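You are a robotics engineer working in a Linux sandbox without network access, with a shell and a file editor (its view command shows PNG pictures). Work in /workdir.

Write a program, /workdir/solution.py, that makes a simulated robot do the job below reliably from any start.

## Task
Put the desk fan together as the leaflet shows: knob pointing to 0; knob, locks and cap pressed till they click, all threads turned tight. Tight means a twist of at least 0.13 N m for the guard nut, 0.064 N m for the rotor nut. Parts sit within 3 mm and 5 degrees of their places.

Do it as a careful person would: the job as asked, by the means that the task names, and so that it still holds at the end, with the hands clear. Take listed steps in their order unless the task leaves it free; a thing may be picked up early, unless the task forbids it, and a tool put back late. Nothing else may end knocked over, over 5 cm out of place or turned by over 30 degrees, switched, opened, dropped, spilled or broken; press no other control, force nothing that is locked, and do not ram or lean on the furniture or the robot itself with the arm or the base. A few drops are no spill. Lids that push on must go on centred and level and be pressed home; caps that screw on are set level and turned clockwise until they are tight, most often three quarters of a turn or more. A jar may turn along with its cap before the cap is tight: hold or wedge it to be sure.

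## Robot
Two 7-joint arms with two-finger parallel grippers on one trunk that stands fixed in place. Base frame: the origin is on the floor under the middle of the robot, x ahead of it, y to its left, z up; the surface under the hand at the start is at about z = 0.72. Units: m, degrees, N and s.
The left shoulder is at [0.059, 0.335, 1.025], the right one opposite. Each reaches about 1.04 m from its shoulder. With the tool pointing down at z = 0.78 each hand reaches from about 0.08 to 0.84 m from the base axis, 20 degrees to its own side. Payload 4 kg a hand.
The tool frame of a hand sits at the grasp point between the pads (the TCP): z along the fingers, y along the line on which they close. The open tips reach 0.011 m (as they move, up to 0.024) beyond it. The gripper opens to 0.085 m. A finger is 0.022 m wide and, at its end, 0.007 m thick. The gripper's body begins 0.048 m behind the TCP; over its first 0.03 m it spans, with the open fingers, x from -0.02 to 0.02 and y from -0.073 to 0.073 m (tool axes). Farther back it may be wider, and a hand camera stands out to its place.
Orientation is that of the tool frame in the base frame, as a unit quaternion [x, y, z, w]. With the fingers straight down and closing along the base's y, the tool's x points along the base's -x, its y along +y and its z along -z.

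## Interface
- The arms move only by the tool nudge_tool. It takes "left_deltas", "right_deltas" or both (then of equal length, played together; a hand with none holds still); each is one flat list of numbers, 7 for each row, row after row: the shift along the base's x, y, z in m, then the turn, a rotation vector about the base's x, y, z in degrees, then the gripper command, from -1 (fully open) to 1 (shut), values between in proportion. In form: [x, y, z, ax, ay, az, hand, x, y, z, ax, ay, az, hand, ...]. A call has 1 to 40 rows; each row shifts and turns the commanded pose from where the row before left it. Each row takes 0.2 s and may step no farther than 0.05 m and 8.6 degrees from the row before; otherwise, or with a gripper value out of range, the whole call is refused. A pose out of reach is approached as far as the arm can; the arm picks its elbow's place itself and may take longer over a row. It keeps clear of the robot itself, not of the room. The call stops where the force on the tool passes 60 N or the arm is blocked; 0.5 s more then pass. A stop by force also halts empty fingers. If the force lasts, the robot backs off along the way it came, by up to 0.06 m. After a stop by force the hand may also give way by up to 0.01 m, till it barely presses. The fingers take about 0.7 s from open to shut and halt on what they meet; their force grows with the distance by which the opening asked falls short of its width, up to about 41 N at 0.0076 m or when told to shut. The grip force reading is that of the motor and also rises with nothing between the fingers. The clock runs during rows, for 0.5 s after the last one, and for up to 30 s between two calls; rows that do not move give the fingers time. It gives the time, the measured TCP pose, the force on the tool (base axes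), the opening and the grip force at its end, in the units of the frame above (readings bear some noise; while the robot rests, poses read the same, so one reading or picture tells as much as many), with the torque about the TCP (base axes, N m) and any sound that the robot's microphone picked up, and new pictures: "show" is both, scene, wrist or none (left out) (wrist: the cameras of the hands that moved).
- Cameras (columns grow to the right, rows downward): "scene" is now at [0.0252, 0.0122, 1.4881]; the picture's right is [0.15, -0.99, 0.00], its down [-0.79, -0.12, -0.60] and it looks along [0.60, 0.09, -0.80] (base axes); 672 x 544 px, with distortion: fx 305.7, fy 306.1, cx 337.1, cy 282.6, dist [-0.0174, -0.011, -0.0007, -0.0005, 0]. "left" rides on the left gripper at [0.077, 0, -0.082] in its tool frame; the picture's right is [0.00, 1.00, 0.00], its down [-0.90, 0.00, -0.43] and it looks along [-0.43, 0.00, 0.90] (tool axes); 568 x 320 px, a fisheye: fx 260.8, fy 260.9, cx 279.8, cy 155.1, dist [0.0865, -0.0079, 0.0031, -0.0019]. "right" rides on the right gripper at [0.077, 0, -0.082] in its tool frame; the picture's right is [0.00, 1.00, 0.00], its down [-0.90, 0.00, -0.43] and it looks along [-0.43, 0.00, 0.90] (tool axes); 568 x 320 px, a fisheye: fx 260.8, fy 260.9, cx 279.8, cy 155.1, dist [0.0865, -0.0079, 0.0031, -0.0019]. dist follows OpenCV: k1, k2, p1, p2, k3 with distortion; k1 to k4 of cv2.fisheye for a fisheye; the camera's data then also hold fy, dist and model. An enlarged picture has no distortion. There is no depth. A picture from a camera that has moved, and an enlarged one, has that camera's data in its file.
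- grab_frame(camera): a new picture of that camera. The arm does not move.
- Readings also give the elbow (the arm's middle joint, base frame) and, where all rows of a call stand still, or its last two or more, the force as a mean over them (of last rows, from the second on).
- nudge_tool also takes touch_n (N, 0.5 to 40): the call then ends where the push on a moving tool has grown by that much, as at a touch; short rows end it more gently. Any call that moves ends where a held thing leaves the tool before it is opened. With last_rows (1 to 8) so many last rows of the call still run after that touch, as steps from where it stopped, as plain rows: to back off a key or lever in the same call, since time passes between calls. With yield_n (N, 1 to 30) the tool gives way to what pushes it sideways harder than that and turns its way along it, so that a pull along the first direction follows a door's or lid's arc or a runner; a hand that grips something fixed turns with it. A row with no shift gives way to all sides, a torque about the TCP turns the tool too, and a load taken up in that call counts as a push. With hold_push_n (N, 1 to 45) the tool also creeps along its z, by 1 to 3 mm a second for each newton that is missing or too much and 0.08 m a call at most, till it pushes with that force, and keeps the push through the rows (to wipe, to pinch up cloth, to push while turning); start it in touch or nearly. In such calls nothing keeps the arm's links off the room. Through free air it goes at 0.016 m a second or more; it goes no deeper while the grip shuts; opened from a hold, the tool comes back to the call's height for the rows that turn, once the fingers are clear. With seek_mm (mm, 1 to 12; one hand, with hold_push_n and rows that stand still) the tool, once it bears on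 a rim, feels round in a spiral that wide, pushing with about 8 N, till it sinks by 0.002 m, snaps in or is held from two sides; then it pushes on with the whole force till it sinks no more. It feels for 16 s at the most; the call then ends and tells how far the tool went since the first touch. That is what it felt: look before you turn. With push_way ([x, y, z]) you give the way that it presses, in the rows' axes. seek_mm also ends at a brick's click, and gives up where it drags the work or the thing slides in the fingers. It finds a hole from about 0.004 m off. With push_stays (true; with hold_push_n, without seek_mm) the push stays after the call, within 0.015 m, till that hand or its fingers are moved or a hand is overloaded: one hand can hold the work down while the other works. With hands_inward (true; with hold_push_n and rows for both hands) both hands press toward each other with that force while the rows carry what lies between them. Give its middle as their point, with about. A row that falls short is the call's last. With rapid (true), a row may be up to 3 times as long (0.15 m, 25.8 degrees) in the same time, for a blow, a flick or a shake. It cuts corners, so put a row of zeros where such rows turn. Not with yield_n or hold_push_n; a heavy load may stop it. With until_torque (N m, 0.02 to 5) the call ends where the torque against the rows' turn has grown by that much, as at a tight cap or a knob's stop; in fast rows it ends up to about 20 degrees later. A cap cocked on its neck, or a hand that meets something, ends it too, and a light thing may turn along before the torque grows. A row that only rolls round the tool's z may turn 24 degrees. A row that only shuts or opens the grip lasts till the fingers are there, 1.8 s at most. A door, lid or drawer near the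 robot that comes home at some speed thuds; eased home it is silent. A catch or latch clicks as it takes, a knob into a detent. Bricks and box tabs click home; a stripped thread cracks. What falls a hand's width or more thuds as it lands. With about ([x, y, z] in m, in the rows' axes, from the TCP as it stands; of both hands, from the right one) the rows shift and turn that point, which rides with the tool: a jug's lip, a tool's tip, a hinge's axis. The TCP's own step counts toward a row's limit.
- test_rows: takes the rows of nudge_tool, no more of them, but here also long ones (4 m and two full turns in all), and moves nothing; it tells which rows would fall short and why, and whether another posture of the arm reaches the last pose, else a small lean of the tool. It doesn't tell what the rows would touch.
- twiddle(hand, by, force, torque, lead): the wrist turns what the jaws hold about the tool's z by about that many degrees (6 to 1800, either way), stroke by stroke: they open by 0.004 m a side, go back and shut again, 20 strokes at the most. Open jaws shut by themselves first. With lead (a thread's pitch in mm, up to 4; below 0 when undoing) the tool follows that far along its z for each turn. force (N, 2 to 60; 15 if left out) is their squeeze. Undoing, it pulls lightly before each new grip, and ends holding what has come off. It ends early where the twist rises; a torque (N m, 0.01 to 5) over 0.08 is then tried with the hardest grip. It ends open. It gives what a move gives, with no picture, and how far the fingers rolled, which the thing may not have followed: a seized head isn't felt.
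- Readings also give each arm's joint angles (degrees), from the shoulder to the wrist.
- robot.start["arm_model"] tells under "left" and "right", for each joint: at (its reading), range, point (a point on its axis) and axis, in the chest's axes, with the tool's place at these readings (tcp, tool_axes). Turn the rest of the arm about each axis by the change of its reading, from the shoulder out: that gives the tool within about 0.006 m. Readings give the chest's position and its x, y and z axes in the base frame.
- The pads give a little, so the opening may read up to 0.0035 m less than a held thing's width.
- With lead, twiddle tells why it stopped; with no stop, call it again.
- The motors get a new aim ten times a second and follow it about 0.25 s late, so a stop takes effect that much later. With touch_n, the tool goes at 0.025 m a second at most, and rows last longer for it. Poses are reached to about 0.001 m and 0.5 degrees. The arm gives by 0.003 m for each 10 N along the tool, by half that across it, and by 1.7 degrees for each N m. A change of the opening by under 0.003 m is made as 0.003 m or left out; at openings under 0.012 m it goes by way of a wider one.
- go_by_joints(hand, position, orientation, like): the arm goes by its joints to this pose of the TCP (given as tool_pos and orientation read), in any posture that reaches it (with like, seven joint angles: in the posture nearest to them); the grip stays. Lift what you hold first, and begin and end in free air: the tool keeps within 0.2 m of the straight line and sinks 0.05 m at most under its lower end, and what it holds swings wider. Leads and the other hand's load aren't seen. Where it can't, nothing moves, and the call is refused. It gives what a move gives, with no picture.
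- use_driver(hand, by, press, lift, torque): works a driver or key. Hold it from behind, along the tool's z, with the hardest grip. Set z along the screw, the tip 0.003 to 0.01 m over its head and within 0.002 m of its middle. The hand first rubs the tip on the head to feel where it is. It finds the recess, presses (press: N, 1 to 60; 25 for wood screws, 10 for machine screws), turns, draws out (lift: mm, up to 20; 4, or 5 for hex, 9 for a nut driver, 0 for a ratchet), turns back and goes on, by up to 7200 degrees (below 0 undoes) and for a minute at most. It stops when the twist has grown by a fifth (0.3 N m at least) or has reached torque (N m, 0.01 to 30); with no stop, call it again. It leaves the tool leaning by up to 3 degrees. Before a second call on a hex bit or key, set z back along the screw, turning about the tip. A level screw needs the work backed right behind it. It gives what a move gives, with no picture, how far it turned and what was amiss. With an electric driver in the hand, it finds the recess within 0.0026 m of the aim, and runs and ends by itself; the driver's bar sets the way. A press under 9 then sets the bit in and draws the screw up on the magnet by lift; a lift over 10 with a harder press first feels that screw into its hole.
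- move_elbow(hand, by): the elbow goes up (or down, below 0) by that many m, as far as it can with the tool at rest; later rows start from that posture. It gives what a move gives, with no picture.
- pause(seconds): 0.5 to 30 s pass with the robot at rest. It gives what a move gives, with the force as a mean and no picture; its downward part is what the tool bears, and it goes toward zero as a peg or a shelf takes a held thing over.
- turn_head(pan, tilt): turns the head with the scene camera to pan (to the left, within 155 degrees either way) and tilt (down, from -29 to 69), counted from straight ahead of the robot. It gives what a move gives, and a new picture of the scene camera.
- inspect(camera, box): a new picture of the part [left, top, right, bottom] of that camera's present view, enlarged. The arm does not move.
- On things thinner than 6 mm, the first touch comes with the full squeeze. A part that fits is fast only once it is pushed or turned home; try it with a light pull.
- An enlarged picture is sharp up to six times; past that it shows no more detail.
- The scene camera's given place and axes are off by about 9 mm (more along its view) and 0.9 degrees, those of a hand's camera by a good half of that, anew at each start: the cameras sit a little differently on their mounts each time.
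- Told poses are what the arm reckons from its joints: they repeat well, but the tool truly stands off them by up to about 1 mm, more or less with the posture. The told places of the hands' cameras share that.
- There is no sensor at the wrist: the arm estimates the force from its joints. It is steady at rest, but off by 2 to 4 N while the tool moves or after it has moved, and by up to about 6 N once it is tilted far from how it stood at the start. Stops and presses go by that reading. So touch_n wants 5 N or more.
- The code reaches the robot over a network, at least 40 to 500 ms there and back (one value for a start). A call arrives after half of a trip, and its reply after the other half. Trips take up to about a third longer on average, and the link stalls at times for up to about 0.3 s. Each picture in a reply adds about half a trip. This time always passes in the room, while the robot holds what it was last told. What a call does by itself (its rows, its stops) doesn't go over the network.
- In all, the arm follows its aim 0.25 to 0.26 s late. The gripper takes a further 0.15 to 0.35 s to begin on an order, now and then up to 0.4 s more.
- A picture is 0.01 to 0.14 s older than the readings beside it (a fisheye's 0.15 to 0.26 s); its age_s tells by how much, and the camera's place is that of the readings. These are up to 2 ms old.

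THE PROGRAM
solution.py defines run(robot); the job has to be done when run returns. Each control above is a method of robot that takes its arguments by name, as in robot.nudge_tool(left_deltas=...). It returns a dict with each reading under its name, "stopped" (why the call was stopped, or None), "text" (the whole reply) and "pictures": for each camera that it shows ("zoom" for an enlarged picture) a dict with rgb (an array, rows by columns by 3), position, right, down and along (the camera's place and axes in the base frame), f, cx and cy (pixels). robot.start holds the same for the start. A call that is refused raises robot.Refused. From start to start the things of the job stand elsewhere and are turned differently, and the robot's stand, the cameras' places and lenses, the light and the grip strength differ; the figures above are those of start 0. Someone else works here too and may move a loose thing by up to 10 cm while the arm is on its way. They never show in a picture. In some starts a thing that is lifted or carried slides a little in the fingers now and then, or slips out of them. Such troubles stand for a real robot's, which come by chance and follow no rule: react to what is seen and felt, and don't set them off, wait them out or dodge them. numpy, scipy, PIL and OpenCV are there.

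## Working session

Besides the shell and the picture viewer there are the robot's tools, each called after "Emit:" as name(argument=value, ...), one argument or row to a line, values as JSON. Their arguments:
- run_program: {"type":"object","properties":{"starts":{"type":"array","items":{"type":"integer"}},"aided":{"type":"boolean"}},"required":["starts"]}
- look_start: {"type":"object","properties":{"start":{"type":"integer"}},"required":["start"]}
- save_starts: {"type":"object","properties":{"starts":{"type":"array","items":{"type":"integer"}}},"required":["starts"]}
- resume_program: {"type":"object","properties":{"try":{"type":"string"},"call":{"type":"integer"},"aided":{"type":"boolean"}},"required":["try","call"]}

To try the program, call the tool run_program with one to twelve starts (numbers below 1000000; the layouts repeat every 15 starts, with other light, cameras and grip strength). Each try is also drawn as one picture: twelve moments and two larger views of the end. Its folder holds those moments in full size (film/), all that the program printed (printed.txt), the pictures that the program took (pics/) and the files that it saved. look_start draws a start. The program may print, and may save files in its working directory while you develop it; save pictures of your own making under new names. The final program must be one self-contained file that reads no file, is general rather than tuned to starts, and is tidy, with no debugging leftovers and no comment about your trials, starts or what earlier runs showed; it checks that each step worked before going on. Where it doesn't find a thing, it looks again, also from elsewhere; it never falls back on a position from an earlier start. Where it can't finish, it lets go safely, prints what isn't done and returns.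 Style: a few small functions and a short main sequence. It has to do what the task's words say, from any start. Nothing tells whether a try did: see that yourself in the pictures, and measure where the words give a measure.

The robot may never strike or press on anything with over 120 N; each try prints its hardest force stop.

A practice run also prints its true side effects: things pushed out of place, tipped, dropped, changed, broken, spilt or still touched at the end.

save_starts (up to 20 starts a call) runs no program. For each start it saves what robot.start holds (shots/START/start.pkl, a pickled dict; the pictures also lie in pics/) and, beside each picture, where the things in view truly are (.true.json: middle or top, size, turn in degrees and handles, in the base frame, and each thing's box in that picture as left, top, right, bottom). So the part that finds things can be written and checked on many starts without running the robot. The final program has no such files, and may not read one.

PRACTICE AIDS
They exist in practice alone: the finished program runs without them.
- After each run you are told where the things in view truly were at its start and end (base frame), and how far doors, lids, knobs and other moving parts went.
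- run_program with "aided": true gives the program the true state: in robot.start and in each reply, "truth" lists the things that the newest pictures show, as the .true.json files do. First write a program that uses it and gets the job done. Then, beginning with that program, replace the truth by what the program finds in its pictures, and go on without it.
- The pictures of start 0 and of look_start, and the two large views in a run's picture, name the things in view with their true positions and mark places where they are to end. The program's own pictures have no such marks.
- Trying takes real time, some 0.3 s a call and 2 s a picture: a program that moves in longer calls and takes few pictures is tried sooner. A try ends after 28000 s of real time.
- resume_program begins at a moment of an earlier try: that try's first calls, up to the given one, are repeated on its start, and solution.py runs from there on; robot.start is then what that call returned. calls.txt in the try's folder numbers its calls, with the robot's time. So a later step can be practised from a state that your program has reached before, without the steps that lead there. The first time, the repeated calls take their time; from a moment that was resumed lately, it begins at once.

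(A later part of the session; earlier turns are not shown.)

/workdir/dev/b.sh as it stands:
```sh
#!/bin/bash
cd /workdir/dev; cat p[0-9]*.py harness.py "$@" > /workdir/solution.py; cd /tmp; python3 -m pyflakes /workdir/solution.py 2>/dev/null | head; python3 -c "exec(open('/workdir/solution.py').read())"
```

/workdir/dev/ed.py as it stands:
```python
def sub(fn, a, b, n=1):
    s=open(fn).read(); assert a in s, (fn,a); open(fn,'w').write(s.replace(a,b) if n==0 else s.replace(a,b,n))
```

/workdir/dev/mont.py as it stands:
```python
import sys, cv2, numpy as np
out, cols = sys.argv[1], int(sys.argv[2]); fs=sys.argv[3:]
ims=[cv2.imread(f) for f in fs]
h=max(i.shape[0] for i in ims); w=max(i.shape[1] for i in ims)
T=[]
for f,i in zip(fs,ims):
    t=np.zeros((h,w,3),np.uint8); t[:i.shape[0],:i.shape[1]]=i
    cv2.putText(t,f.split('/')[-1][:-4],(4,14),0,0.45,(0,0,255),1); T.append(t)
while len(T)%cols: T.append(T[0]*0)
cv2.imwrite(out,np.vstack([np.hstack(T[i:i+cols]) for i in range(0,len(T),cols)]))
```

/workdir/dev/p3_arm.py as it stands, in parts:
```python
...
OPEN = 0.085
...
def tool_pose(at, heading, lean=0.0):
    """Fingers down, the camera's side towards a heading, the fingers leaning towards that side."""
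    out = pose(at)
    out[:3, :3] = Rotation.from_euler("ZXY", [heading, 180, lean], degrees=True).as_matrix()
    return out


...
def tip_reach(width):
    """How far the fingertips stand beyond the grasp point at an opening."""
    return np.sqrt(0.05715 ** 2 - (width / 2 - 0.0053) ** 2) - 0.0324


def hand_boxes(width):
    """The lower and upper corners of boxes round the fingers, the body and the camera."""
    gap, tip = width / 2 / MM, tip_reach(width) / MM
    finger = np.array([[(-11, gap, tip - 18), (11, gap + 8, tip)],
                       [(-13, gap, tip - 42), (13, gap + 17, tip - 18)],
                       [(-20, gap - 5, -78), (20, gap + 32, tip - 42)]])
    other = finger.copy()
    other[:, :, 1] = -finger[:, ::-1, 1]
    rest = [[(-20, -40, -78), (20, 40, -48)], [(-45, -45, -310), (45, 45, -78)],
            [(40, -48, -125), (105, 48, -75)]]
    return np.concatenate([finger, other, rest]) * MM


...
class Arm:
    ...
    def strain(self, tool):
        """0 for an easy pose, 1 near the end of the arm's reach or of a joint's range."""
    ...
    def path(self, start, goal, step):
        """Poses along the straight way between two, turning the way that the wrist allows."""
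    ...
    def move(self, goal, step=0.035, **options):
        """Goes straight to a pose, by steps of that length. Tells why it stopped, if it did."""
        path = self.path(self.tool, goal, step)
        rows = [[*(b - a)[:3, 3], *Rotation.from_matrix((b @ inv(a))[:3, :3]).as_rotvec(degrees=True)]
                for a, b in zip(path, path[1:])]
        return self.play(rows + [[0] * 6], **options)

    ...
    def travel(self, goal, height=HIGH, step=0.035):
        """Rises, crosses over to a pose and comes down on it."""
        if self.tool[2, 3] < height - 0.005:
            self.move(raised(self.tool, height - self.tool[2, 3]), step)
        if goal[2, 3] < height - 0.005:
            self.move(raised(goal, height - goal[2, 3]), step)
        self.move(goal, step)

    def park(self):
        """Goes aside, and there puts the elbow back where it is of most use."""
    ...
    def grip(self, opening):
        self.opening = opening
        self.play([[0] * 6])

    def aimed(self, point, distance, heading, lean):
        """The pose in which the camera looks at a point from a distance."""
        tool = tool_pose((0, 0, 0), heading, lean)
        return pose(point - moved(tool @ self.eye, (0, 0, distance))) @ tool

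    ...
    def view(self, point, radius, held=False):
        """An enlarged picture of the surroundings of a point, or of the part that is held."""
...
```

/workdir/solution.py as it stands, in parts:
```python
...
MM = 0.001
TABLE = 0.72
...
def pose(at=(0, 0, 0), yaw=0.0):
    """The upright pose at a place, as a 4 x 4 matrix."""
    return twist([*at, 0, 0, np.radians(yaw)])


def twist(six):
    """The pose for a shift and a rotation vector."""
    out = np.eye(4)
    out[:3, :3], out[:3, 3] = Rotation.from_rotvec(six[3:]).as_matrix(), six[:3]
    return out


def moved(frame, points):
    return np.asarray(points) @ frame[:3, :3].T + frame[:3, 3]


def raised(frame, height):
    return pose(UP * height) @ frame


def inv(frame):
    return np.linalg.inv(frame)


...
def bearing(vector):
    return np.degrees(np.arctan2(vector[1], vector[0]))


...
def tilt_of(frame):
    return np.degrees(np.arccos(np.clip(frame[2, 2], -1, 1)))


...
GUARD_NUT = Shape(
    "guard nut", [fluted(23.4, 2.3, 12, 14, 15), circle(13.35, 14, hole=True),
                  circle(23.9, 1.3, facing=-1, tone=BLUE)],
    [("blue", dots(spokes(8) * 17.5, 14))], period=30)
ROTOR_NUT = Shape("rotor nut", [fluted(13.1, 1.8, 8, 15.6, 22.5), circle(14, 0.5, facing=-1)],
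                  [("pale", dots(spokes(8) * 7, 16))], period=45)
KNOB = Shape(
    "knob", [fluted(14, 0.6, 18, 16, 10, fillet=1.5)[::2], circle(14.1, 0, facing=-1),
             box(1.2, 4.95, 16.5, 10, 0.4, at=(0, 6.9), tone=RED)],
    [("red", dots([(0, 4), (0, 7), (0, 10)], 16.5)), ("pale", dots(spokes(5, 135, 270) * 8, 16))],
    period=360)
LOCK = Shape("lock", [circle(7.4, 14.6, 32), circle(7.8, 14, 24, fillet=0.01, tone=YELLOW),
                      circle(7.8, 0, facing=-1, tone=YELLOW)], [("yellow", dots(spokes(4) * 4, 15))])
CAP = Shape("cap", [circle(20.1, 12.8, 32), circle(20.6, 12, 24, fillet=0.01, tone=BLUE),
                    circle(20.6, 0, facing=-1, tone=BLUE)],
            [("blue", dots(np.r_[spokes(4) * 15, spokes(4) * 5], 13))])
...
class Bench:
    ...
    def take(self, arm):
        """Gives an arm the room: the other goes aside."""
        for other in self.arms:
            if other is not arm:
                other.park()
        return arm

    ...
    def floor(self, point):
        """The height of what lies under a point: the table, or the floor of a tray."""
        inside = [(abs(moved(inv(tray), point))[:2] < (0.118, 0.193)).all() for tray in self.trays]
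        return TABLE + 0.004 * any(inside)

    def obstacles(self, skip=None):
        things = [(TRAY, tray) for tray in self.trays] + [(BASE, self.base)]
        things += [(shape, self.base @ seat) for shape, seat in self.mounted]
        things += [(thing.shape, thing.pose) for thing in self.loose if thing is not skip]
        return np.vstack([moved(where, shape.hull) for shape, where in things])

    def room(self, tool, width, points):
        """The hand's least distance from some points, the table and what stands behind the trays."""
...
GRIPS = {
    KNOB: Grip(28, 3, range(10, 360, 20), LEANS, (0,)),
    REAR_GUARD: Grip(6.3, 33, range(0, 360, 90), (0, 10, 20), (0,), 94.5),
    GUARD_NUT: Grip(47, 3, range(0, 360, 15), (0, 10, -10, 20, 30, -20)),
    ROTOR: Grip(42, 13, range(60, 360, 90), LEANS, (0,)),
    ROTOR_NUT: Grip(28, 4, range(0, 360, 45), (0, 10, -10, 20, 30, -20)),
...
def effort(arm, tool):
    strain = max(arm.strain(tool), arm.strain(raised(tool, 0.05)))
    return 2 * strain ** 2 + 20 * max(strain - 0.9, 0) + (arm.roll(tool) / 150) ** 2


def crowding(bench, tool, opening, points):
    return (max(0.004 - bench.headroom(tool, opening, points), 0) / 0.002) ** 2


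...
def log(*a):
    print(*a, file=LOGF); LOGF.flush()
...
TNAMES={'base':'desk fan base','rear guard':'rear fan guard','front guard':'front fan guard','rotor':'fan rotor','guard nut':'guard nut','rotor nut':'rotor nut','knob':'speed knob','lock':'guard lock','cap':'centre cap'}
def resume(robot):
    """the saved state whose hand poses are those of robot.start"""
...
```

```bash
cd /workdir/dev; mkdir -p /workdir/bak; cp -r /workdir/dev /workdir/bak/dev_024; cat > e_flip.py <<'E'
def cheapest(options, surcharge):
    best = (np.inf,)
    for cost, *option in sorted(options, key=lambda option: option[0]):
        if cost < best[0]:
            best = min(best, (cost + surcharge(*option), *option), key=lambda option: option[0])
    return best

def pinches(bench, thing):
    shape, axis = thing.shape, thing.pose[:3, 2]
    middle = moved(thing.pose, shape.middle)
    steady = np.degrees(np.arctan2(shape.height, 2 * shape.radius))
    for heading, lean in product(bearing(axis) + np.arange(0, 360, 15), range(-30, 41, 10)):
        along, across, up = axis @ pose(yaw=heading)[:3, :3]
        slope = np.degrees(np.arctan2(along, up)) % 360
        goal = 90 * (slope > 135)
        turn = min(slope - goal, 65 - lean)
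        left = (slope - goal - turn) / (steady if goal else 90 - steady)
        cost, width = 3 * left + abs(lean) / 50 + 5 * abs(across), GRIPS[shape].width * MM
        if abs(across) > 0.98:
            cost, turn, width = 6 + abs(lean) / 50, 0, shape.height
        elif left > 0.55 or slope > 225:
            cost, turn = 5 + abs(lean) / 50 + 5 * abs(across), 0
        if abs(across) < 0.2 or abs(across) > 0.98:
            tips = tool_pose(middle, heading, lean) @ pose((0, 0, 0.004))
            low = bench.floor(middle) + (1.5 + 11 * abs(np.sin(np.radians(lean)))) * MM
            tool = raised(tips, max(low - tips[2, 3], 0)) @ pose((0, 0, -tip_reach(width)))
            for arm in bench.arms:
                yield cost + effort(arm, tool), arm, tool, width, turn

def places(bench, arm, thing, tool, turn):
    middle = moved(thing.pose, thing.shape.middle)
    swing = tool @ twist([0, 0, 0, 0, np.radians(turn), 0]) @ inv(tool)
    points = bench.obstacles(thing)
    for tray, x, y in product(bench.trays, (-0.06, 0, 0.06), (-0.13, -0.065, 0, 0.065, 0.13)):
        spot = moved(tray, (x, y, 0.004))
        gap = np.linalg.norm((points - spot)[:, :2], axis=1).min() - thing.shape.radius
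        for yaw in range(0, 360, 30):
            part = pose(yaw=yaw) @ swing @ thing.pose
            low = moved(part, thing.shape.hull)[:, 2].min()
            shift = pose(spot - [*moved(part, thing.shape.middle)[:2], low]) @ pose(yaw=yaw) @ swing
            goal = shift @ tool
            cost = effort(arm, goal) + max(0.04 - gap, 0) / 0.005 + np.linalg.norm(spot - middle)
            if tilt_of(part) > 45:
                cost += effort(arm, tool_pose(goal[:3, 3], bearing(part[:, 2]), -20))
            yield cost, goal

def turn_blind(bench, thing):
    points = bench.obstacles(thing)
    cost, arm, tool, width, turn = cheapest(pinches(bench, thing), lambda arm, tool, width, turn: crowding(bench, tool, width + 0.012, points))
    cost2, goal = cheapest(places(bench, arm, thing, tool, turn), lambda goal: crowding(bench, raised(goal, 0.012), width + 0.01, points))
    print(thing.shape.name, arm.side, 'cost %.1f %.1f' % (cost, cost2), 'lean %.0f turn %.0f roll %.0f %.0f' % (180 - tilt_of(tool), turn, arm.roll(tool), arm.roll(goal)), 'to', goal[:3, 3].round(3))
    bench.take(arm); arm.opening = width + 0.012
    arm.travel(raised(tool, 0.05)); arm.move(raised(tool, 0.02)); arm.move(tool, 3 * MM, touch_n=7)
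    hold = inv(thing.pose) @ arm.tool
    arm.grip(0); print(' width %.1f' % (arm.width * 1000), end='')
    arm.travel(raised(goal, 0.03), TABLE + 0.16, 0.02)
    arm.move(raised(goal, -0.003), 2 * MM, touch_n=6); print(' landed %.1f' % ((arm.tool - goal)[2, 3] * 1000), 'w %.1f' % (arm.width * 1000))
    thing.pose = goal @ inv(hold)
    arm.grip(width + 0.01); arm.move(raised(arm.tool, 0.06), 0.015)
    return arm

def shoot(bench, arm, thing, tag):
    mid = moved(thing.pose, thing.shape.middle); arm.opening = OPEN
    n0 = []
    for dist, roll, lean, rad in ((0.37, 0, 25, 0.25), (0.17, 0, 0, 0.04), (0.17, 0, 55, 0.04), (0.17, 70, 0, 0.04), (0.17, -70, 0, 0.04)):
        goal = arm.aimed(mid, dist, bearing(mid - arm.shoulder) + roll, lean)
        if bench.room(goal, OPEN, bench.obstacles()) < 0.01 or arm.strain(goal) > 1: continue
        arm.travel(goal, 0.9); arm.view(mid, rad); n0.append(bench.robot.n)
    t = [t for t in bench.robot.truth if t['name'] == TNAMES[thing.shape.name] and np.linalg.norm(t['centre'][:2] - mid[:2]) < 0.05]
    log('SHOT', tag, thing.shape.name, n0, mid.round(4).tolist(), t)
    print(' ', tag, n0, mid.round(4), [(x['centre'], x.get('tilt')) for x in t])
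    if t: thing.pose = pose([*(np.array(t[0]['centre']) - mid)[:2], 0]) @ thing.pose

def run(robot):
    bench = resume(robot)
    for shape in (KNOB, LOCK, CAP, ROTOR_NUT, GUARD_NUT):
        thing = [t for t in bench.loose if t.shape is shape][0]
        thing.pose = thing.pose @ twist([0, 0, shape.height, np.pi, 0, 0])
        for tag in ('side', 'down'):
            arm = turn_blind(bench, thing)
            shoot(bench, arm, thing, tag)
E
python3 - <<'E'
import sys; sys.path.insert(0,'/workdir/dev')
from ed import sub
sub('/workdir/dev/p3_arm.py','[(-45, -45, -310), (45, 45, -78)]','[(-53, -45, -310), (45, 45, -78)]')
E
./b.sh e_flip.py; cat > /tmp/t.py <<'E'
exec(open('/workdir/solution.py').read())
T=tool_pose((0,0,0),30,10); print((T@twist([0,0,0,0,np.radians(20),0])).round(3), tool_pose((0,0,0),30,30).round(3))
for s in (KNOB,LOCK,CAP,ROTOR_NUT,GUARD_NUT): print(s.name,s.radius,s.height,s.middle)
E
cd /tmp; python3 /tmp/t.py
```

```text
[[ 0.75   0.5    0.433  0.   ]
 [ 0.433 -0.866  0.25   0.   ]
 [ 0.5    0.    -0.866  0.   ]
 [ 0.     0.     0.     1.   ]] [[ 0.75   0.5    0.433  0.   ]
 [ 0.433 -0.866  0.25   0.   ]
 [ 0.5    0.    -0.866  0.   ]
 [ 0.     0.     0.     1.   ]]
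knob 0.014100000000000001 0.0165 [0.     0.     0.0083]
lock 0.007800000000000001 0.0146 [0.     0.     0.0073]
cap 0.020600000000000004 0.0128 [0.     0.     0.0064]
rotor nut 0.014000000000000002 0.0156 [0.    0.    0.008]
guard nut 0.0239 0.014 [0.     0.     0.0077]
```

Emit:
resume_program(
  try="024_start110",
  call=63,
  aided=true,
)

```text
start 110: the program ran to its end; ended at 621 s after 228 calls; force stops 0; side effects: none; picture: runs/026_start110/film.png
truly, at the start (base frame, m): desk fan base middle [0.585, 0.096, 0.798], turned -32.0 degrees; rear fan guard middle [0.552, 0.37, 0.753], turned -90.0 degrees; fan rotor middle [0.75, 0.405, 0.737], turned -45.0 degrees; front fan guard middle [0.552, -0.17, 0.748], turned -90.0 degrees; speed knob middle [0.771, -0.071, 0.732], turned -45.0 degrees; guard nut middle [0.705, 0.282, 0.731], turned -90.0 degrees; rotor nut middle [0.78, 0.282, 0.732], turned -90.0 degrees; guard lock middle [0.673, -0.093, 0.731], turned -166.0 degrees; guard lock middle [0.756, -0.3, 0.727], turned -129.0 degrees; guard lock middle [0.615, -0.304, 0.727], turned 111.0 degrees; guard lock middle [0.718, -0.133, 0.731], turned -70.0 degrees; centre cap middle [0.796, -0.242, 0.73], turned 153.0 degrees; guard draining tray middle [0.64, -0.17, 0.726], turned -90.0 degrees; rotor draining tray middle [0.64, 0.37, 0.726], turned -90.0 degrees
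truly, at the end (base frame, m): desk fan base middle [0.585, 0.096, 0.798], turned -32.0 degrees; rear fan guard middle [0.552, 0.37, 0.753], turned -90.0 degrees; fan rotor middle [0.757, 0.419, 0.737], turned -39.0 degrees; front fan guard middle [0.552, -0.17, 0.748], turned -90.0 degrees; speed knob middle [0.704, -0.23, 0.732], turned 142.0 degrees; guard nut middle [0.802, 0.291, 0.731], turned -89.0 degrees; rotor nut middle [0.749, 0.459, 0.738], turned 178.0 degrees; guard lock middle [0.673, -0.093, 0.731], turned -166.0 degrees; guard lock middle [0.756, -0.3, 0.727], turned -129.0 degrees; guard lock middle [0.615, -0.304, 0.727], turned 111.0 degrees; guard lock middle [0.718, -0.133, 0.731], turned -70.0 degrees; centre cap middle [0.796, -0.242, 0.73], turned 153.0 degrees; guard draining tray middle [0.64, -0.17, 0.726], turned -90.0 degrees; desk fan leaflet middle [0.984, -0.077, 0.853], turned -85.0 degrees; screwdriver middle [0.88, -0.369, 0.731], turned 84.0 degrees; cabinet top panel middle [0.534, -0.715, 0.74], turned -94.0 degrees
truly, parts that move: right pink door pivot pin slides from 0 (shut) to 8 (open) mm: -0 at the start, -0 to -0 on the way, -0 at the end; right orange cabinet door turns from 0 (shut) to 150 (open) degrees: 0 at the start, 0 to 0 on the way, 0 at the end; left teal door pivot pin slides from 0 (shut) to 8 (open) mm: -0 at the start, -0 to -0 on the way, -0 at the end; left teal door handle screw turns from 0 (shut) to 720 (open) degrees: -0 at the start, -0 to -0 on the way, -0 at the end
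knob right cost 2.2 1.2 lean 30 turn 90 roll -121 -82 to [ 0.7   -0.214  0.748]
 width 28.0 landed 1.9 w 28.0
  side [79, 82, 86, 90, 94] [ 0.7063 -0.2334  0.7382] [([0.71, -0.231, 0.738], 90)]
knob right cost 1.4 0.1 lean 10 turn 75 roll -80 41 to [ 0.694 -0.246  0.744]
 width 27.2 landed 2.0 w 27.2
  down [109, 112, 116, 120] [ 0.7066 -0.2321  0.7354] [([0.704, -0.23, 0.732], 180)]
lock right cost 3.6 7.5 lean 20 turn 85 roll -93 78 to [ 0.706 -0.193  0.741]
 width 0.0 landed 3.5 w 0.0
  side [136] [ 0.7968 -0.0812  0.7132] []
lock right cost 18.4 4.9 lean 40 turn 0 roll 72 77 to [ 0.706 -0.186  0.772]
 width 0.0 landed -2.8 w 0.0
  down [150, 153, 157, 161] [ 0.7067 -0.1724  0.7342] [([0.718, -0.133, 0.731], 0)]
cap right cost 2.0 7.4 lean 30 turn 90 roll 112 78 to [ 0.706 -0.192  0.754]
 width 0.0 landed -2.9 w 0.0
  side [177] [ 0.7519 -0.0792  0.7056] []
cap left cost 4.7 1.6 lean 30 turn 95 roll 128 -17 to [ 0.743 -0.137  0.741]
 width 0.0 landed 59.7 w 0.0
  down [195] [ 0.7709 -0.1727  0.7348] []
rotor nut left cost 1.7 9.6 lean 30 turn 90 roll 108 -85 to [0.7   0.449 0.748]
 width 26.9 landed 20.1 w 26.9
  side [212, 215, 219, 223] [0.7039 0.4243 0.7338] []
rotor nut left cost 6.5 5.0 lean 20 turn 0 roll 7 -13 to [0.763 0.311 0.758]
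 width 0.0 landed -3.8 w 0.0
  down [238, 241, 245, 249] [0.7693 0.3103 0.7322] []
guard nut left cost 1.2 11.6 lean 30 turn 90 roll -85 51 to [0.565 0.413 0.757]
 width 0.0 landed -2.0 w 0.0
  side [264, 267, 271, 275] [0.5752 0.4297 0.7485] []
guard nut left cost 3.5 5.6 lean 10 turn 55 roll 50 2 to [ 0.757 -0.104  0.751]
 width 0.0 landed -2.7 w 0.0
  down [291] [ 0.7718 -0.1119  0.7438] []
```

```bash
cd /workdir/runs/026_start110; grep -E "^  #(12[1-9]|13[0-2]|16[2-9]|25[0-7]) " log.txt | sed -E 's/ T=\[[^]]*\]//' | cut -c1-260; python3 /workdir/dev/mont.py /tmp/m.png 5 v0079.png v0082.png v0086.png v0090.png v0094.png v0109.png v0112.png v0116.png v0120.png
```

```text
  #121 243s nudge r  p=[702.4,-230.2,906.2] h=-14.5 F=[-0.2,-1.5,-1.1] w=28.0 g=0.0 q=[31,74,99,48,96,-107,-176] right hand out of reach, approached as far as the arm can: row 1 (row 1: joint 7 at its end (1 is at the shoulder); short by 0.016 m and 0.0 degree
  #122 244s nudge r  p=[701.3,-230.3,906.2] h=-14.5 F=[-0.4,-1.7,-1.7] w=28.0 g=0.0 q=[31,74,99,48,96,-107,-175] right hand out of reach, approached as far as the arm can: row 1 (row 1: joint 7 at its end (1 is at the shoulder); short by 0.011 m and 6.0 degree
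  #123 245s nudge r  p=[700.5,-230.1,905.0] h=-14.5 F=[0.0,-2.8,-1.5] w=28.0 g=0.0 q=[31,75,100,49,95,-108,-175] right hand out of reach, approached as far as the arm can: row 1 (row 1: joint 7 at its end (1 is at the shoulder); short by 0.012 m and 6.0 degree
  #124 246s nudge r  p=[699.7,-230.2,905.3] h=-14.9 F=[0.0,-3.1,-2.1] w=28.0 g=0.1 q=[31,77,104,49,91,-110,-175] right hand out of reach, approached as far as the arm can: row 1 (row 1: joint 7 at its end (1 is at the shoulder); short by 0.014 m and 6.0 degree
  #125 254s nudge r {'touch_n': 7} p=[645.1,-215.6,847.3] h=-22.9 F=[0.5,-1.7,-1.6] w=28.0 g=0.1 q=[38,83,105,65,90,-111,-175]
  #126 256s nudge r {'touch_n': 7} p=[639.4,-215.1,841.5] h=-23.4 F=[0.1,-1.4,-1.6] w=28.0 g=0.1 q=[38,86,110,66,86,-114,-175] right hand out of reach, approached as far as the arm can: row 4 (row 4: joint 7 at its end (1 is at the shoulder); short by 0.003 m 
  #127 257s nudge r  p=[639.5,-215.1,841.7] h=-23.6 F=[0.2,-1.6,-2.0] w=0.0 g=35.7 q=[38,86,109,66,86,-114,-175]
  #128 258s nudge r  p=[637.2,-214.8,879.6] h=-23.2 F=[0.1,-0.7,-0.3] w=0.0 g=35.5 q=[37,83,112,64,88,-117,-175]
  #129 264s nudge r  p=[709.0,-192.3,879.6] h=89.8 F=[0.2,-1.5,2.3] w=0.0 g=34.9 q=[2,74,41,52,84,-106,-55]
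  #130 266s nudge r  p=[705.7,-192.2,771.8] h=90.0 F=[1.0,-2.7,1.0] w=0.0 g=35.4 q=[0,84,38,49,82,-102,-47]
  #131 270s nudge r {'touch_n': 6} p=[705.9,-192.4,744.9] h=90.0 F=[-1.6,-1.9,3.3] w=0.0 g=35.0 q=[0,86,38,47,82,-100,-47] stopped in row 16 (right hand): the force on the tool changed by as much as was asked; the commanded pose now lies on the row's line, as 
  #132 271s nudge r  p=[705.9,-192.4,744.9] h=90.0 F=[-1.5,-2.0,3.2] w=25.9 g=0.1 q=[0,86,38,47,82,-100,-47]
  #162 328s nudge r  p=[703.4,-170.9,906.1] h=-6.0 F=[-0.4,-4.1,0.3] w=54.4 g=0.0 q=[34,76,104,43,89,-109,-175] right hand out of reach, approached as far as the arm can: row 1 (row 1: joint 7 at its end (1 is at the shoulder); short by 0.017 m and 0.0 degrees
  #163 330s nudge r  p=[720.8,-184.2,919.5] h=19.2 F=[-0.5,-2.6,0.8] w=54.4 g=0.1 q=[15,73,94,3,88,-113,-172] right hand out of reach, approached as far as the arm can: row 5 (row 5: joint 4, 7 at its end (1 is at the shoulder); short by 0.006 m and 6.0 degree
  #164 330s nudge r  p=[721.0,-184.4,917.7] h=19.9 F=[-1.3,-2.5,-0.5] w=54.4 g=0.1 q=[15,73,94,4,88,-113,-171] right hand out of reach, approached as far as the arm can: row 1 (row 1: joint 4 at its end (1 is at the shoulder); short by 0.008 m and 6.0 degrees)
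  #165 331s nudge r  p=[721.2,-185.4,915.8] h=21.0 F=[-0.9,-3.1,0.3] w=54.4 g=0.1 q=[15,73,94,2,88,-113,-171] right hand out of reach, approached as far as the arm can: row 1 (row 1: joint 4 at its end (1 is at the shoulder); short by 0.009 m and 5.0 degrees)
  #166 333s nudge r {'touch_n': 7} p=[721.5,-189.1,906.4] h=26.3 F=[0.2,-0.6,-0.5] w=54.4 g=0.1 q=[15,74,96,2,87,-112,-166] right hand out of reach, approached as far as the arm can: row 5 (row 5: joint 4 at its end (1 is at the shoulder); short by 0.004 m and
  #167 338s nudge r {'touch_n': 7} p=[746.7,-207.2,846.1] h=62.8 F=[0.3,-1.4,-1.7] w=54.4 g=0.0 q=[28,85,122,27,78,-107,-117]
  #168 340s nudge r  p=[746.8,-207.1,846.4] h=62.8 F=[0.2,-1.1,-1.9] w=0.0 g=33.6 q=[28,85,122,27,78,-107,-117]
  #169 341s nudge r  p=[746.6,-207.5,880.3] h=62.8 F=[-0.2,-2.0,-0.7] w=0.0 g=33.2 q=[26,82,121,22,78,-109,-119]
  #250 534s nudge l  p=[766.3,314.6,925.7] h=-71.8 F=[0.9,-0.5,-0.7] w=59.2 g=0.0 q=[2,72,60,2,-60,106,71] left hand out of reach, approached as far as the arm can: row 4 (row 4: joint 4 at its end (1 is at the shoulder); short by 0.012 m and 0.0 degrees)
  #251 537s nudge l  p=[704.7,273.1,970.1] h=-90.0 F=[0.2,1.6,0.0] w=59.2 g=0.1 q=[32,68,76,32,-36,101,95]
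  #252 539s nudge l  p=[705.0,272.0,799.3] h=-90.0 F=[0.5,0.1,-0.7] w=59.2 g=0.0 q=[38,79,74,47,-41,83,94]
  #253 540s nudge l  p=[705.2,272.9,769.8] h=-90.0 F=[0.4,0.5,-0.6] w=59.2 g=0.0 q=[38,82,72,47,-42,81,93]
  #254 542s nudge l {'touch_n': 7} p=[705.0,272.9,750.1] h=-90.0 F=[0.5,0.1,0.1] w=59.2 g=0.1 q=[38,83,72,48,-42,79,92]
  #255 544s nudge l  p=[705.2,272.8,750.5] h=-90.0 F=[0.4,0.2,0.2] w=0.0 g=35.5 q=[38,83,72,48,-42,79,92]
  #256 546s nudge l  p=[705.0,273.4,879.7] h=-90.1 F=[0.2,1.0,-0.1] w=0.0 g=35.6 q=[37,73,75,43,-38,90,95]
  #257 553s nudge l  p=[564.3,410.6,879.9] h=59.9 F=[-0.2,-0.1,1.6] w=0.0 g=35.5 q=[69,88,92,118,-69,33,-20]
```

View /tmp/m.png

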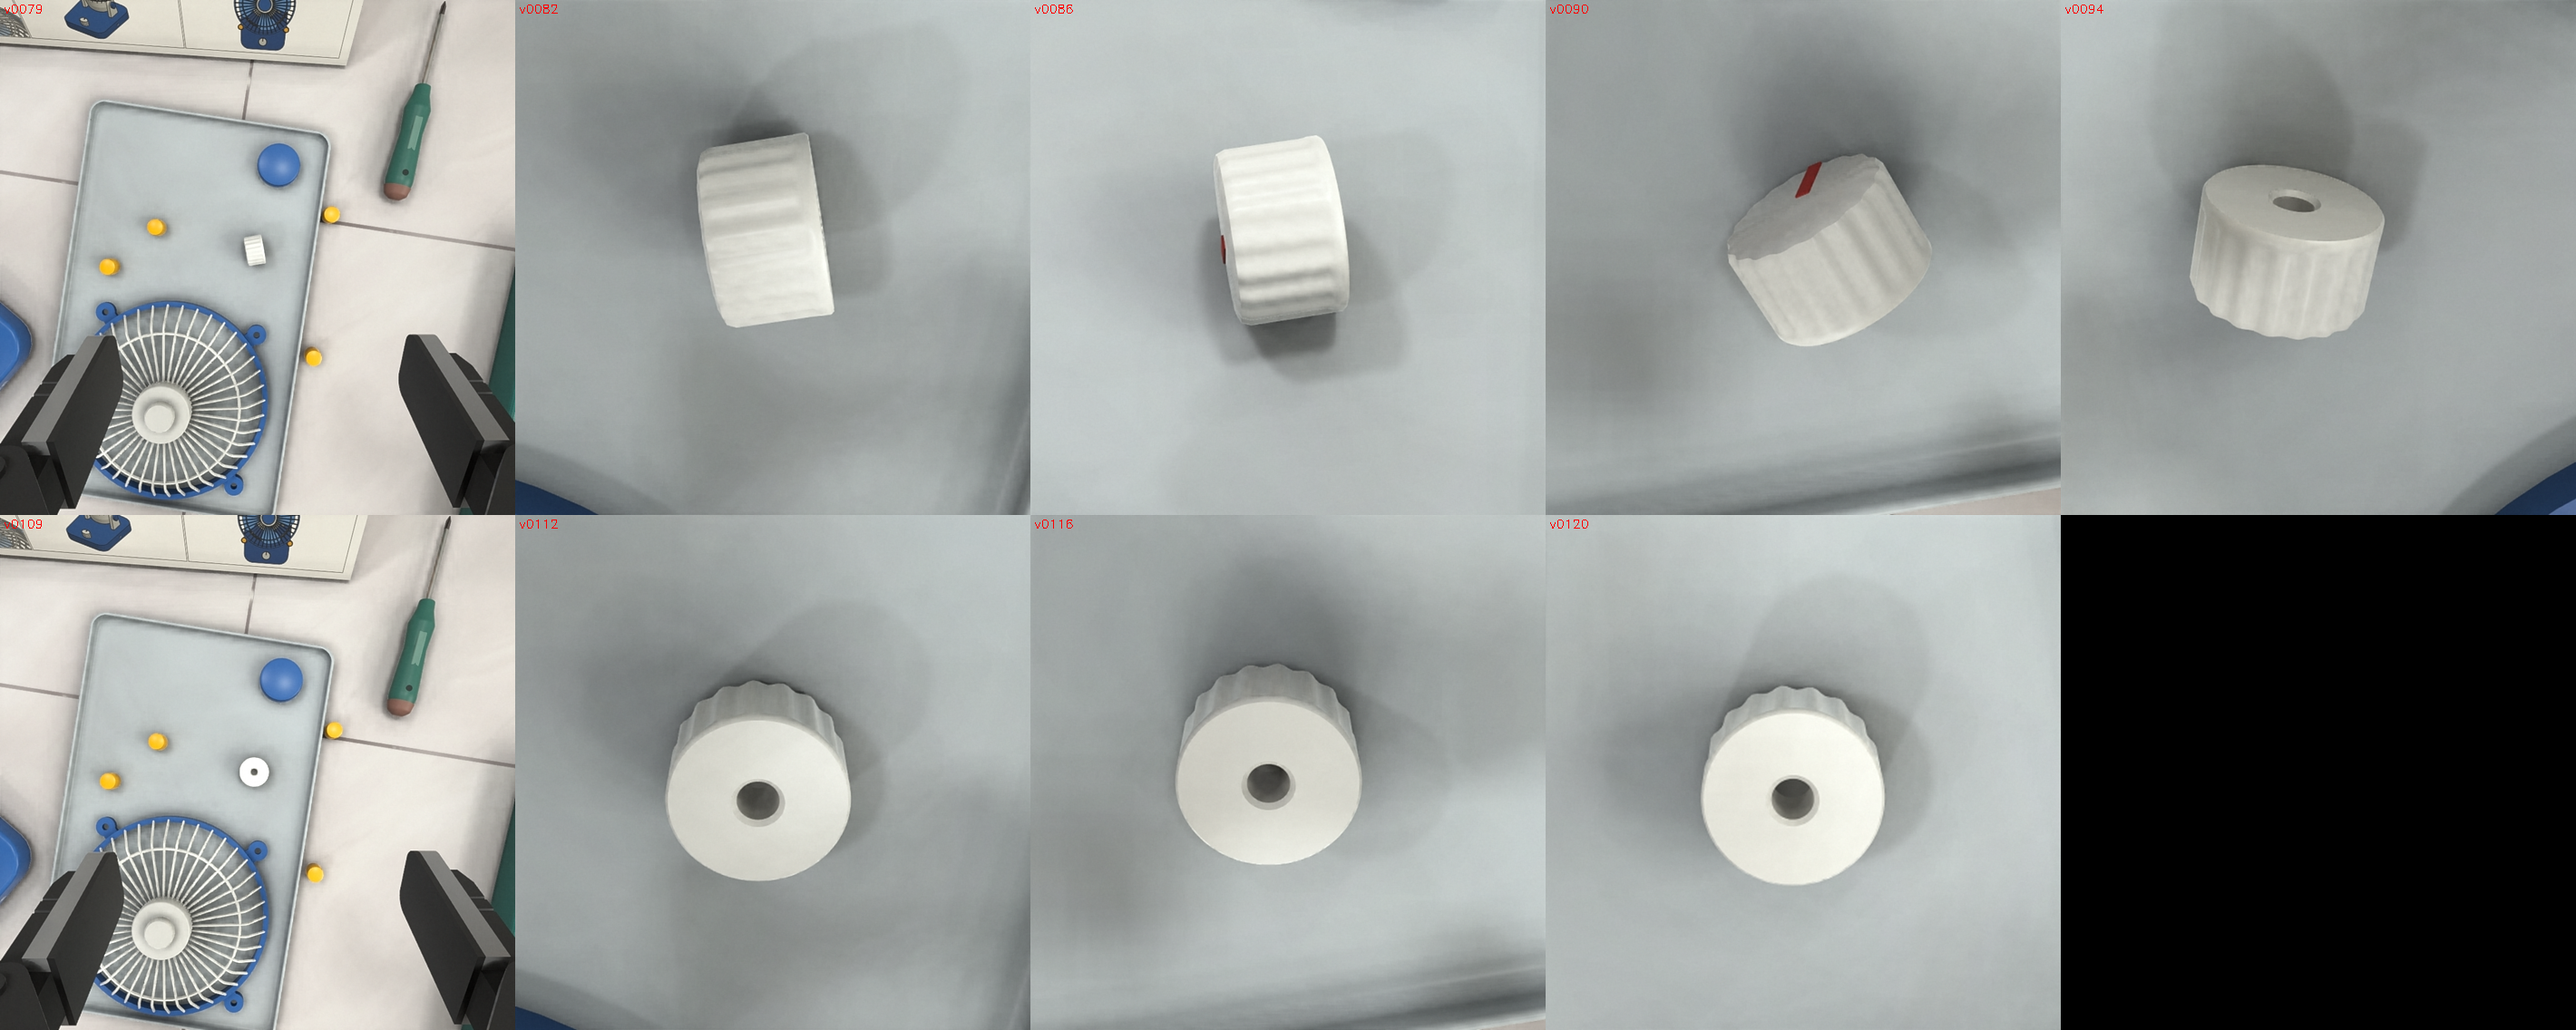

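```bash
cd /workdir/runs/026_start110; grep -E "^  #(6[4-9]|[7-9][0-9]|1[01][0-9]) " log.txt | sed -E 's/ F=.* q=/ q=/; s/\{[^}]*\}//' | cut -c1-100
```

```text
  #64 133s nudge l  p=[379.4,500.3,1040.3] h=30.3 q=[-28,8,0,99,0,73,-2]
  #65 134s go_by l  p=[379.5,500.2,1040.2] h=30.1 q=[-28,8,0,99,0,73,-2]
  #66 138s nudge r  p=[770.6,-83.1,970.4] h=-101.4 q=[8,62,0,25,-29,83,-108]
  #67 140s nudge r  p=[770.3,-83.0,801.4] h=-101.4 q=[7,69,-2,42,-30,62,-97]
  #68 141s nudge r  p=[770.0,-82.5,771.5] h=-101.4 q=[7,71,-2,42,-30,60,-95]
  #69 144s nudge r  p=[770.3,-82.9,752.9] h=-101.7 q=[7,72,-2,43,-31,58,-94]
  #70 145s nudge r  p=[770.4,-82.9,753.0] h=-101.7 q=[7,72,-2,43,-31,58,-94]
  #71 147s nudge r  p=[770.2,-82.4,879.2] h=-101.7 q=[8,64,-1,38,-30,70,-101]
  #72 152s nudge r  p=[699.7,-213.6,879.7] h=-71.5 q=[56,84,80,52,-18,76,-87]
  #73 154s nudge r  p=[700.2,-214.1,777.9] h=-71.5 q=[55,92,78,50,-22,73,-94]
  #74 158s nudge r  p=[700.2,-213.6,750.3] h=-71.4 q=[54,95,76,47,-22,74,-96] stopped in row 18 (rig
  #75 159s nudge r  p=[700.2,-213.6,750.3] h=-71.4 q=[54,95,76,47,-22,74,-96]
  #76 161s nudge r  p=[699.8,-213.7,810.3] h=-71.4 q=[55,89,77,51,-20,74,-92]
  #77 163s nudge r  p=[700.0,-214.0,899.7] h=-71.2 q=[56,82,80,52,-18,77,-85]
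  #78 167s nudge r  p=[675.1,-239.1,1002.2] h=8.7 q=[24,29,25,84,-20,46,15]
  #80 168s nudge r  p=[702.3,-235.3,899.3] h=8.7 q=[17,55,25,48,-20,80,10]
  #81 170s nudge r  p=[702.4,-234.6,811.0] h=9.2 q=[17,60,23,55,-21,69,12]
  #83 172s nudge r  p=[702.7,-234.9,900.4] h=9.2 q=[17,55,25,48,-21,80,11]
  #84 175s nudge r  p=[644.6,-243.3,899.6] h=9.0 q=[-11,37,-25,126,-15,-38,24]
  #85 176s nudge r  p=[645.9,-243.4,775.6] h=9.0 q=[-9,58,-23,126,-8,-57,23]
  #87 178s nudge r  p=[646.2,-243.9,900.9] h=9.0 q=[-11,37,-25,126,-16,-37,24]
  #88 182s nudge r  p=[706.6,-237.7,898.9] h=78.8 q=[-1,58,-27,45,23,82,60]
  #89 184s nudge r  p=[706.9,-237.5,810.1] h=78.7 q=[-1,62,-26,52,24,70,59]
  #91 186s nudge r  p=[706.5,-237.1,900.2] h=78.7 q=[0,57,-27,45,22,82,61]
  #92 190s nudge r  p=[703.3,-229.8,900.8] h=-60.8 q=[9,55,0,46,0,80,-70]
  #93 192s nudge r  p=[703.1,-230.1,809.9] h=-61.1 q=[9,59,0,54,0,67,-70]
  #95 194s nudge r  p=[703.6,-230.9,970.7] h=-61.1 q=[9,53,1,36,-1,91,-70]
  #96 195s nudge r  p=[710.2,-234.0,969.1] h=-71.5 q=[4,58,-1,28,-8,97,-77]
  #97 197s nudge r  p=[711.6,-234.4,808.6] h=-71.4 q=[3,63,-2,47,-9,73,-72]
  #98 198s nudge r  p=[711.2,-233.8,777.6] h=-71.4 q=[3,65,-3,48,-7,70,-73]
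  #99 200s nudge r  p=[711.4,-234.5,758.5] h=-71.4 q=[3,66,-3,48,-7,68,-72]
  #100 202s nudge r  p=[711.5,-234.4,758.6] h=-71.8 q=[3,66,-3,49,-7,68,-73]
  #101 204s nudge r  p=[711.4,-235.3,879.5] h=-71.8 q=[3,59,-2,41,-8,82,-75]
  #102 210s nudge r  p=[693.7,-245.6,879.2] h=48.5 q=[-22,51,-10,103,81,-49,-27]
  #103 212s nudge r  p=[694.4,-245.9,774.2] h=48.4 q=[-22,65,-9,99,76,-52,-15]
  #104 216s nudge r  p=[695.1,-245.9,746.3] h=48.9 q=[-21,68,-8,98,75,-52,-13]
  #105 218s nudge r  p=[694.9,-246.0,746.2] h=48.8 q=[-21,68,-8,98,75,-52,-13]
  #106 220s nudge r  p=[694.0,-244.9,802.4] h=48.9 q=[-22,61,-10,100,77,-51,-17]
  #107 222s nudge r  p=[694.3,-245.2,899.5] h=48.7 q=[-23,49,-10,102,83,-49,-30]
  #108 225s nudge r  p=[674.4,-238.4,1000.0] h=9.2 q=[37,34,49,85,142,-51,-151]
  #110 227s nudge r  p=[703.0,-233.5,899.3] h=9.1 q=[24,59,46,47,143,-85,-163]
  #111 228s nudge r  p=[702.2,-233.5,808.1] h=9.1 q=[24,63,43,55,140,-74,-160]
  #113 230s nudge r  p=[702.6,-234.1,900.5] h=9.1 q=[24,58,46,48,142,-85,-162]
  #114 233s nudge r  p=[706.3,-235.4,899.2] h=78.9 q=[19,56,32,47,154,-82,-97]
  #115 234s nudge r  p=[706.2,-236.4,807.3] h=78.9 q=[20,62,32,54,150,-71,-94]
  #117 236s nudge r  p=[706.7,-236.6,900.5] h=78.9 q=[19,57,32,46,153,-82,-97]
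  #118 240s nudge r  p=[703.6,-231.1,900.4] h=-14.5 q=[31,75,99,48,96,-106,-175] right hand out of r
  #119 241s nudge r  p=[703.7,-230.2,899.2] h=-14.4 q=[31,75,98,48,96,-106,-175] right hand out of r
```

```bash
cd /workdir/runs/024_start104; tail -5 printed.txt | cut -c1-500; tail -4 log.txt | sed -E 's/ T=\[[^]]*\]//' | cut -c1-330
```

```text
           ~~~~~~~~~~~~^^
Refused: it found no way there; nothing moved
  #343 726s nudge r  p=[850.4,-76.9,823.3] h=177.8 F=[1.4,0.5,-0.5] w=8.2 g=0.1 q=[20,82,21,1,-14,78,157]
  #344 728s nudge r  p=[849.6,-77.3,841.4] h=177.7 F=[1.7,0.3,-0.7] w=8.2 g=0.1 q=[21,81,25,1,-18,79,157] right hand out of reach, approached as far as the arm can: row 2 (row 2: joint 4 at its end (1 is at the shoulder); short by 0.019 m and 0.0 degrees)
  #345 730s nudge r  p=[846.5,-78.1,872.9] h=177.7 F=[0.4,0.3,-1.1] w=8.2 g=0.1 q=[21,78,35,2,-28,81,158] right hand out of reach, approached as far as the arm can: row 2 (row 2: joint 4 at its end (1 is at the shoulder); short by 0.033 m and 0.0 degrees)
  #346 737s nudge r  p=[379.6,-498.1,1041.2] h=-30.3 F=[1.7,1.6,1.3] w=8.2 g=0.2 q=[35,31,97,100,-31,85,36]
```

```bash
cd /workdir/dev; python3 - <<'E'
from ed import sub
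sub('e_flip.py',"""            cost = effort(arm, goal) + max""","""            cost = effort(arm, goal) + (arm.roll(goal) / 50) ** 2 * (turn > 0) + max""")
sub('e_flip.py',"""    arm.travel(raised(tool, 0.05)); arm.move(raised(tool, 0.02));""","""    arm.travel(raised(tool, 0.05)); arm.view(moved(thing.pose, thing.shape.middle), 0.15)
    mid = moved(thing.pose, thing.shape.middle)
    t = min((t for t in bench.robot.truth if t['name'] == TNAMES[thing.shape.name]), key=lambda t: np.linalg.norm(t['centre'][:2] - mid[:2]))
    d = pose([*(np.array(t['centre']) - mid)[:2], 0]); tool = d @ tool; thing.pose = d @ thing.pose; print(' shift', d[:2, 3].round(3), end='')
    arm.move(raised(tool, 0.05)); arm.move(raised(tool, 0.02));""")
sub('e_flip.py',"""arm.move(raised(arm.tool, 0.06), 0.015)
""","""arm.move(raised(arm.tool, 0.06), 0.015); arm.park()
""")
sub('e_flip.py',"(0.17, 0, 55, 0.04), (0.17, 70, 0, 0.04), (0.17, -70, 0, 0.04))","(0.17, 70, 0, 0.04), (0.17, -70, 0, 0.04), (0.17, 0, 50, 0.04))")
sub('e_flip.py',"(KNOB, LOCK, CAP, ROTOR_NUT, GUARD_NUT)","(GUARD_NUT, ROTOR_NUT, LOCK, CAP)")
sub('e_flip.py',"""            shoot(bench, arm, thing, tag)""","""            shoot(bench, arm, thing, tag); arm.park()""")
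E
./b.sh e_flip.py
```

```text
(no output)
```

Emit:
resume_program(
  try="024_start110",
  call=137,
  aided=true,
)

```text
start 110: the program crashed; ended at 421 s after 80 calls; force stops 0; side effects: none; picture: runs/027_start110/film.png
truly, at the start (base frame, m): desk fan base middle [0.585, 0.096, 0.798], turned -32.0 degrees; rear fan guard middle [0.552, 0.37, 0.753], turned -90.0 degrees; fan rotor middle [0.75, 0.405, 0.737], turned -45.0 degrees; front fan guard middle [0.552, -0.17, 0.748], turned -90.0 degrees; speed knob middle [0.771, -0.071, 0.732], turned -45.0 degrees; guard nut middle [0.705, 0.282, 0.731], turned -90.0 degrees; rotor nut middle [0.78, 0.282, 0.732], turned -90.0 degrees; guard lock middle [0.673, -0.093, 0.731], turned -166.0 degrees; guard lock middle [0.756, -0.3, 0.727], turned -129.0 degrees; guard lock middle [0.615, -0.304, 0.727], turned 111.0 degrees; guard lock middle [0.718, -0.133, 0.731], turned -70.0 degrees; centre cap middle [0.796, -0.242, 0.73], turned 153.0 degrees; guard draining tray middle [0.64, -0.17, 0.726], turned -90.0 degrees; rotor draining tray middle [0.64, 0.37, 0.726], turned -90.0 degrees
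truly, at the end (base frame, m): desk fan base middle [0.585, 0.096, 0.798], turned -32.0 degrees; rear fan guard middle [0.606, 0.13, 0.849], turned -122.0 degrees; fan rotor middle [0.75, 0.405, 0.737], turned -45.0 degrees; front fan guard middle [0.552, -0.17, 0.748], turned -90.0 degrees; speed knob middle [0.542, 0.026, 0.757], turned -31.0 degrees; guard nut middle [0.575, 0.369, 0.731], turned -20.0 degrees; rotor nut middle [0.637, 0.308, 0.738], turned 45.0 degrees; guard lock middle [0.673, -0.093, 0.731], turned -166.0 degrees; guard lock middle [0.756, -0.3, 0.727], turned -129.0 degrees; guard lock middle [0.615, -0.304, 0.727], turned 111.0 degrees; guard lock middle [0.718, -0.133, 0.731], turned -70.0 degrees; centre cap middle [0.796, -0.242, 0.73], turned 153.0 degrees; cabinet top panel middle [0.534, -0.715, 0.74], turned -94.0 degrees; rotor draining tray middle [0.64, 0.37, 0.726], turned -90.0 degrees
truly, parts that move: left teal door pivot pin slides from 0 (shut) to 8 (open) mm: -0 at the start, -0 to -0 on the way, -0 at the end; right orange cabinet door turns from 0 (shut) to 150 (open) degrees: 0 at the start, 0 to 0 on the way, 0 at the end
guard nut left cost 1.3 1.6 lean 30 turn 90 roll 94 -35 to [0.558 0.379 0.757]
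 shift [-0.     0.001] width 48.0 landed 0.2 w 48.0
  side [155, 158, 162, 166] [0.5753 0.3687 0.7484] [([0.574, 0.367, 0.748], 90)]
guard nut left cost 0.6 2.1 lean 20 turn 85 roll -33 -35 to [0.561 0.378 0.74 ]
 shift [0. 0.] width 47.2 landed 3.1 w 47.2
  down [187, 190, 194, 198] [0.5747 0.3688 0.7326] [([0.575, 0.369, 0.731], 180)]
rotor nut left cost 1.7 1.1 lean 30 turn 90 roll 108 -44 to [0.626 0.324 0.748]
 shift [-0.068 -0.005] width 27.2 landed 0.3 w 27.2
Traceback (most recent call last):
  File "solution.py", line 1405, in run
    arm = turn_blind(bench, thing)
  File "solution.py", line 1384, in turn_blind
    arm.grip(width + 0.01); arm.move(raised(arm.tool, 0.06), 0.015); arm.park()
                                                                     ~~~~~~~~^^
  File "solution.py", line 548, in park
    self.note(self.robot.go_by_joints(
              ~~~~~~~~~~~~~~~~~~~~~~~^
  File "solution.py", line 1235, in call
    r = f(**k)
Refused: it found no way there; nothing moved
```

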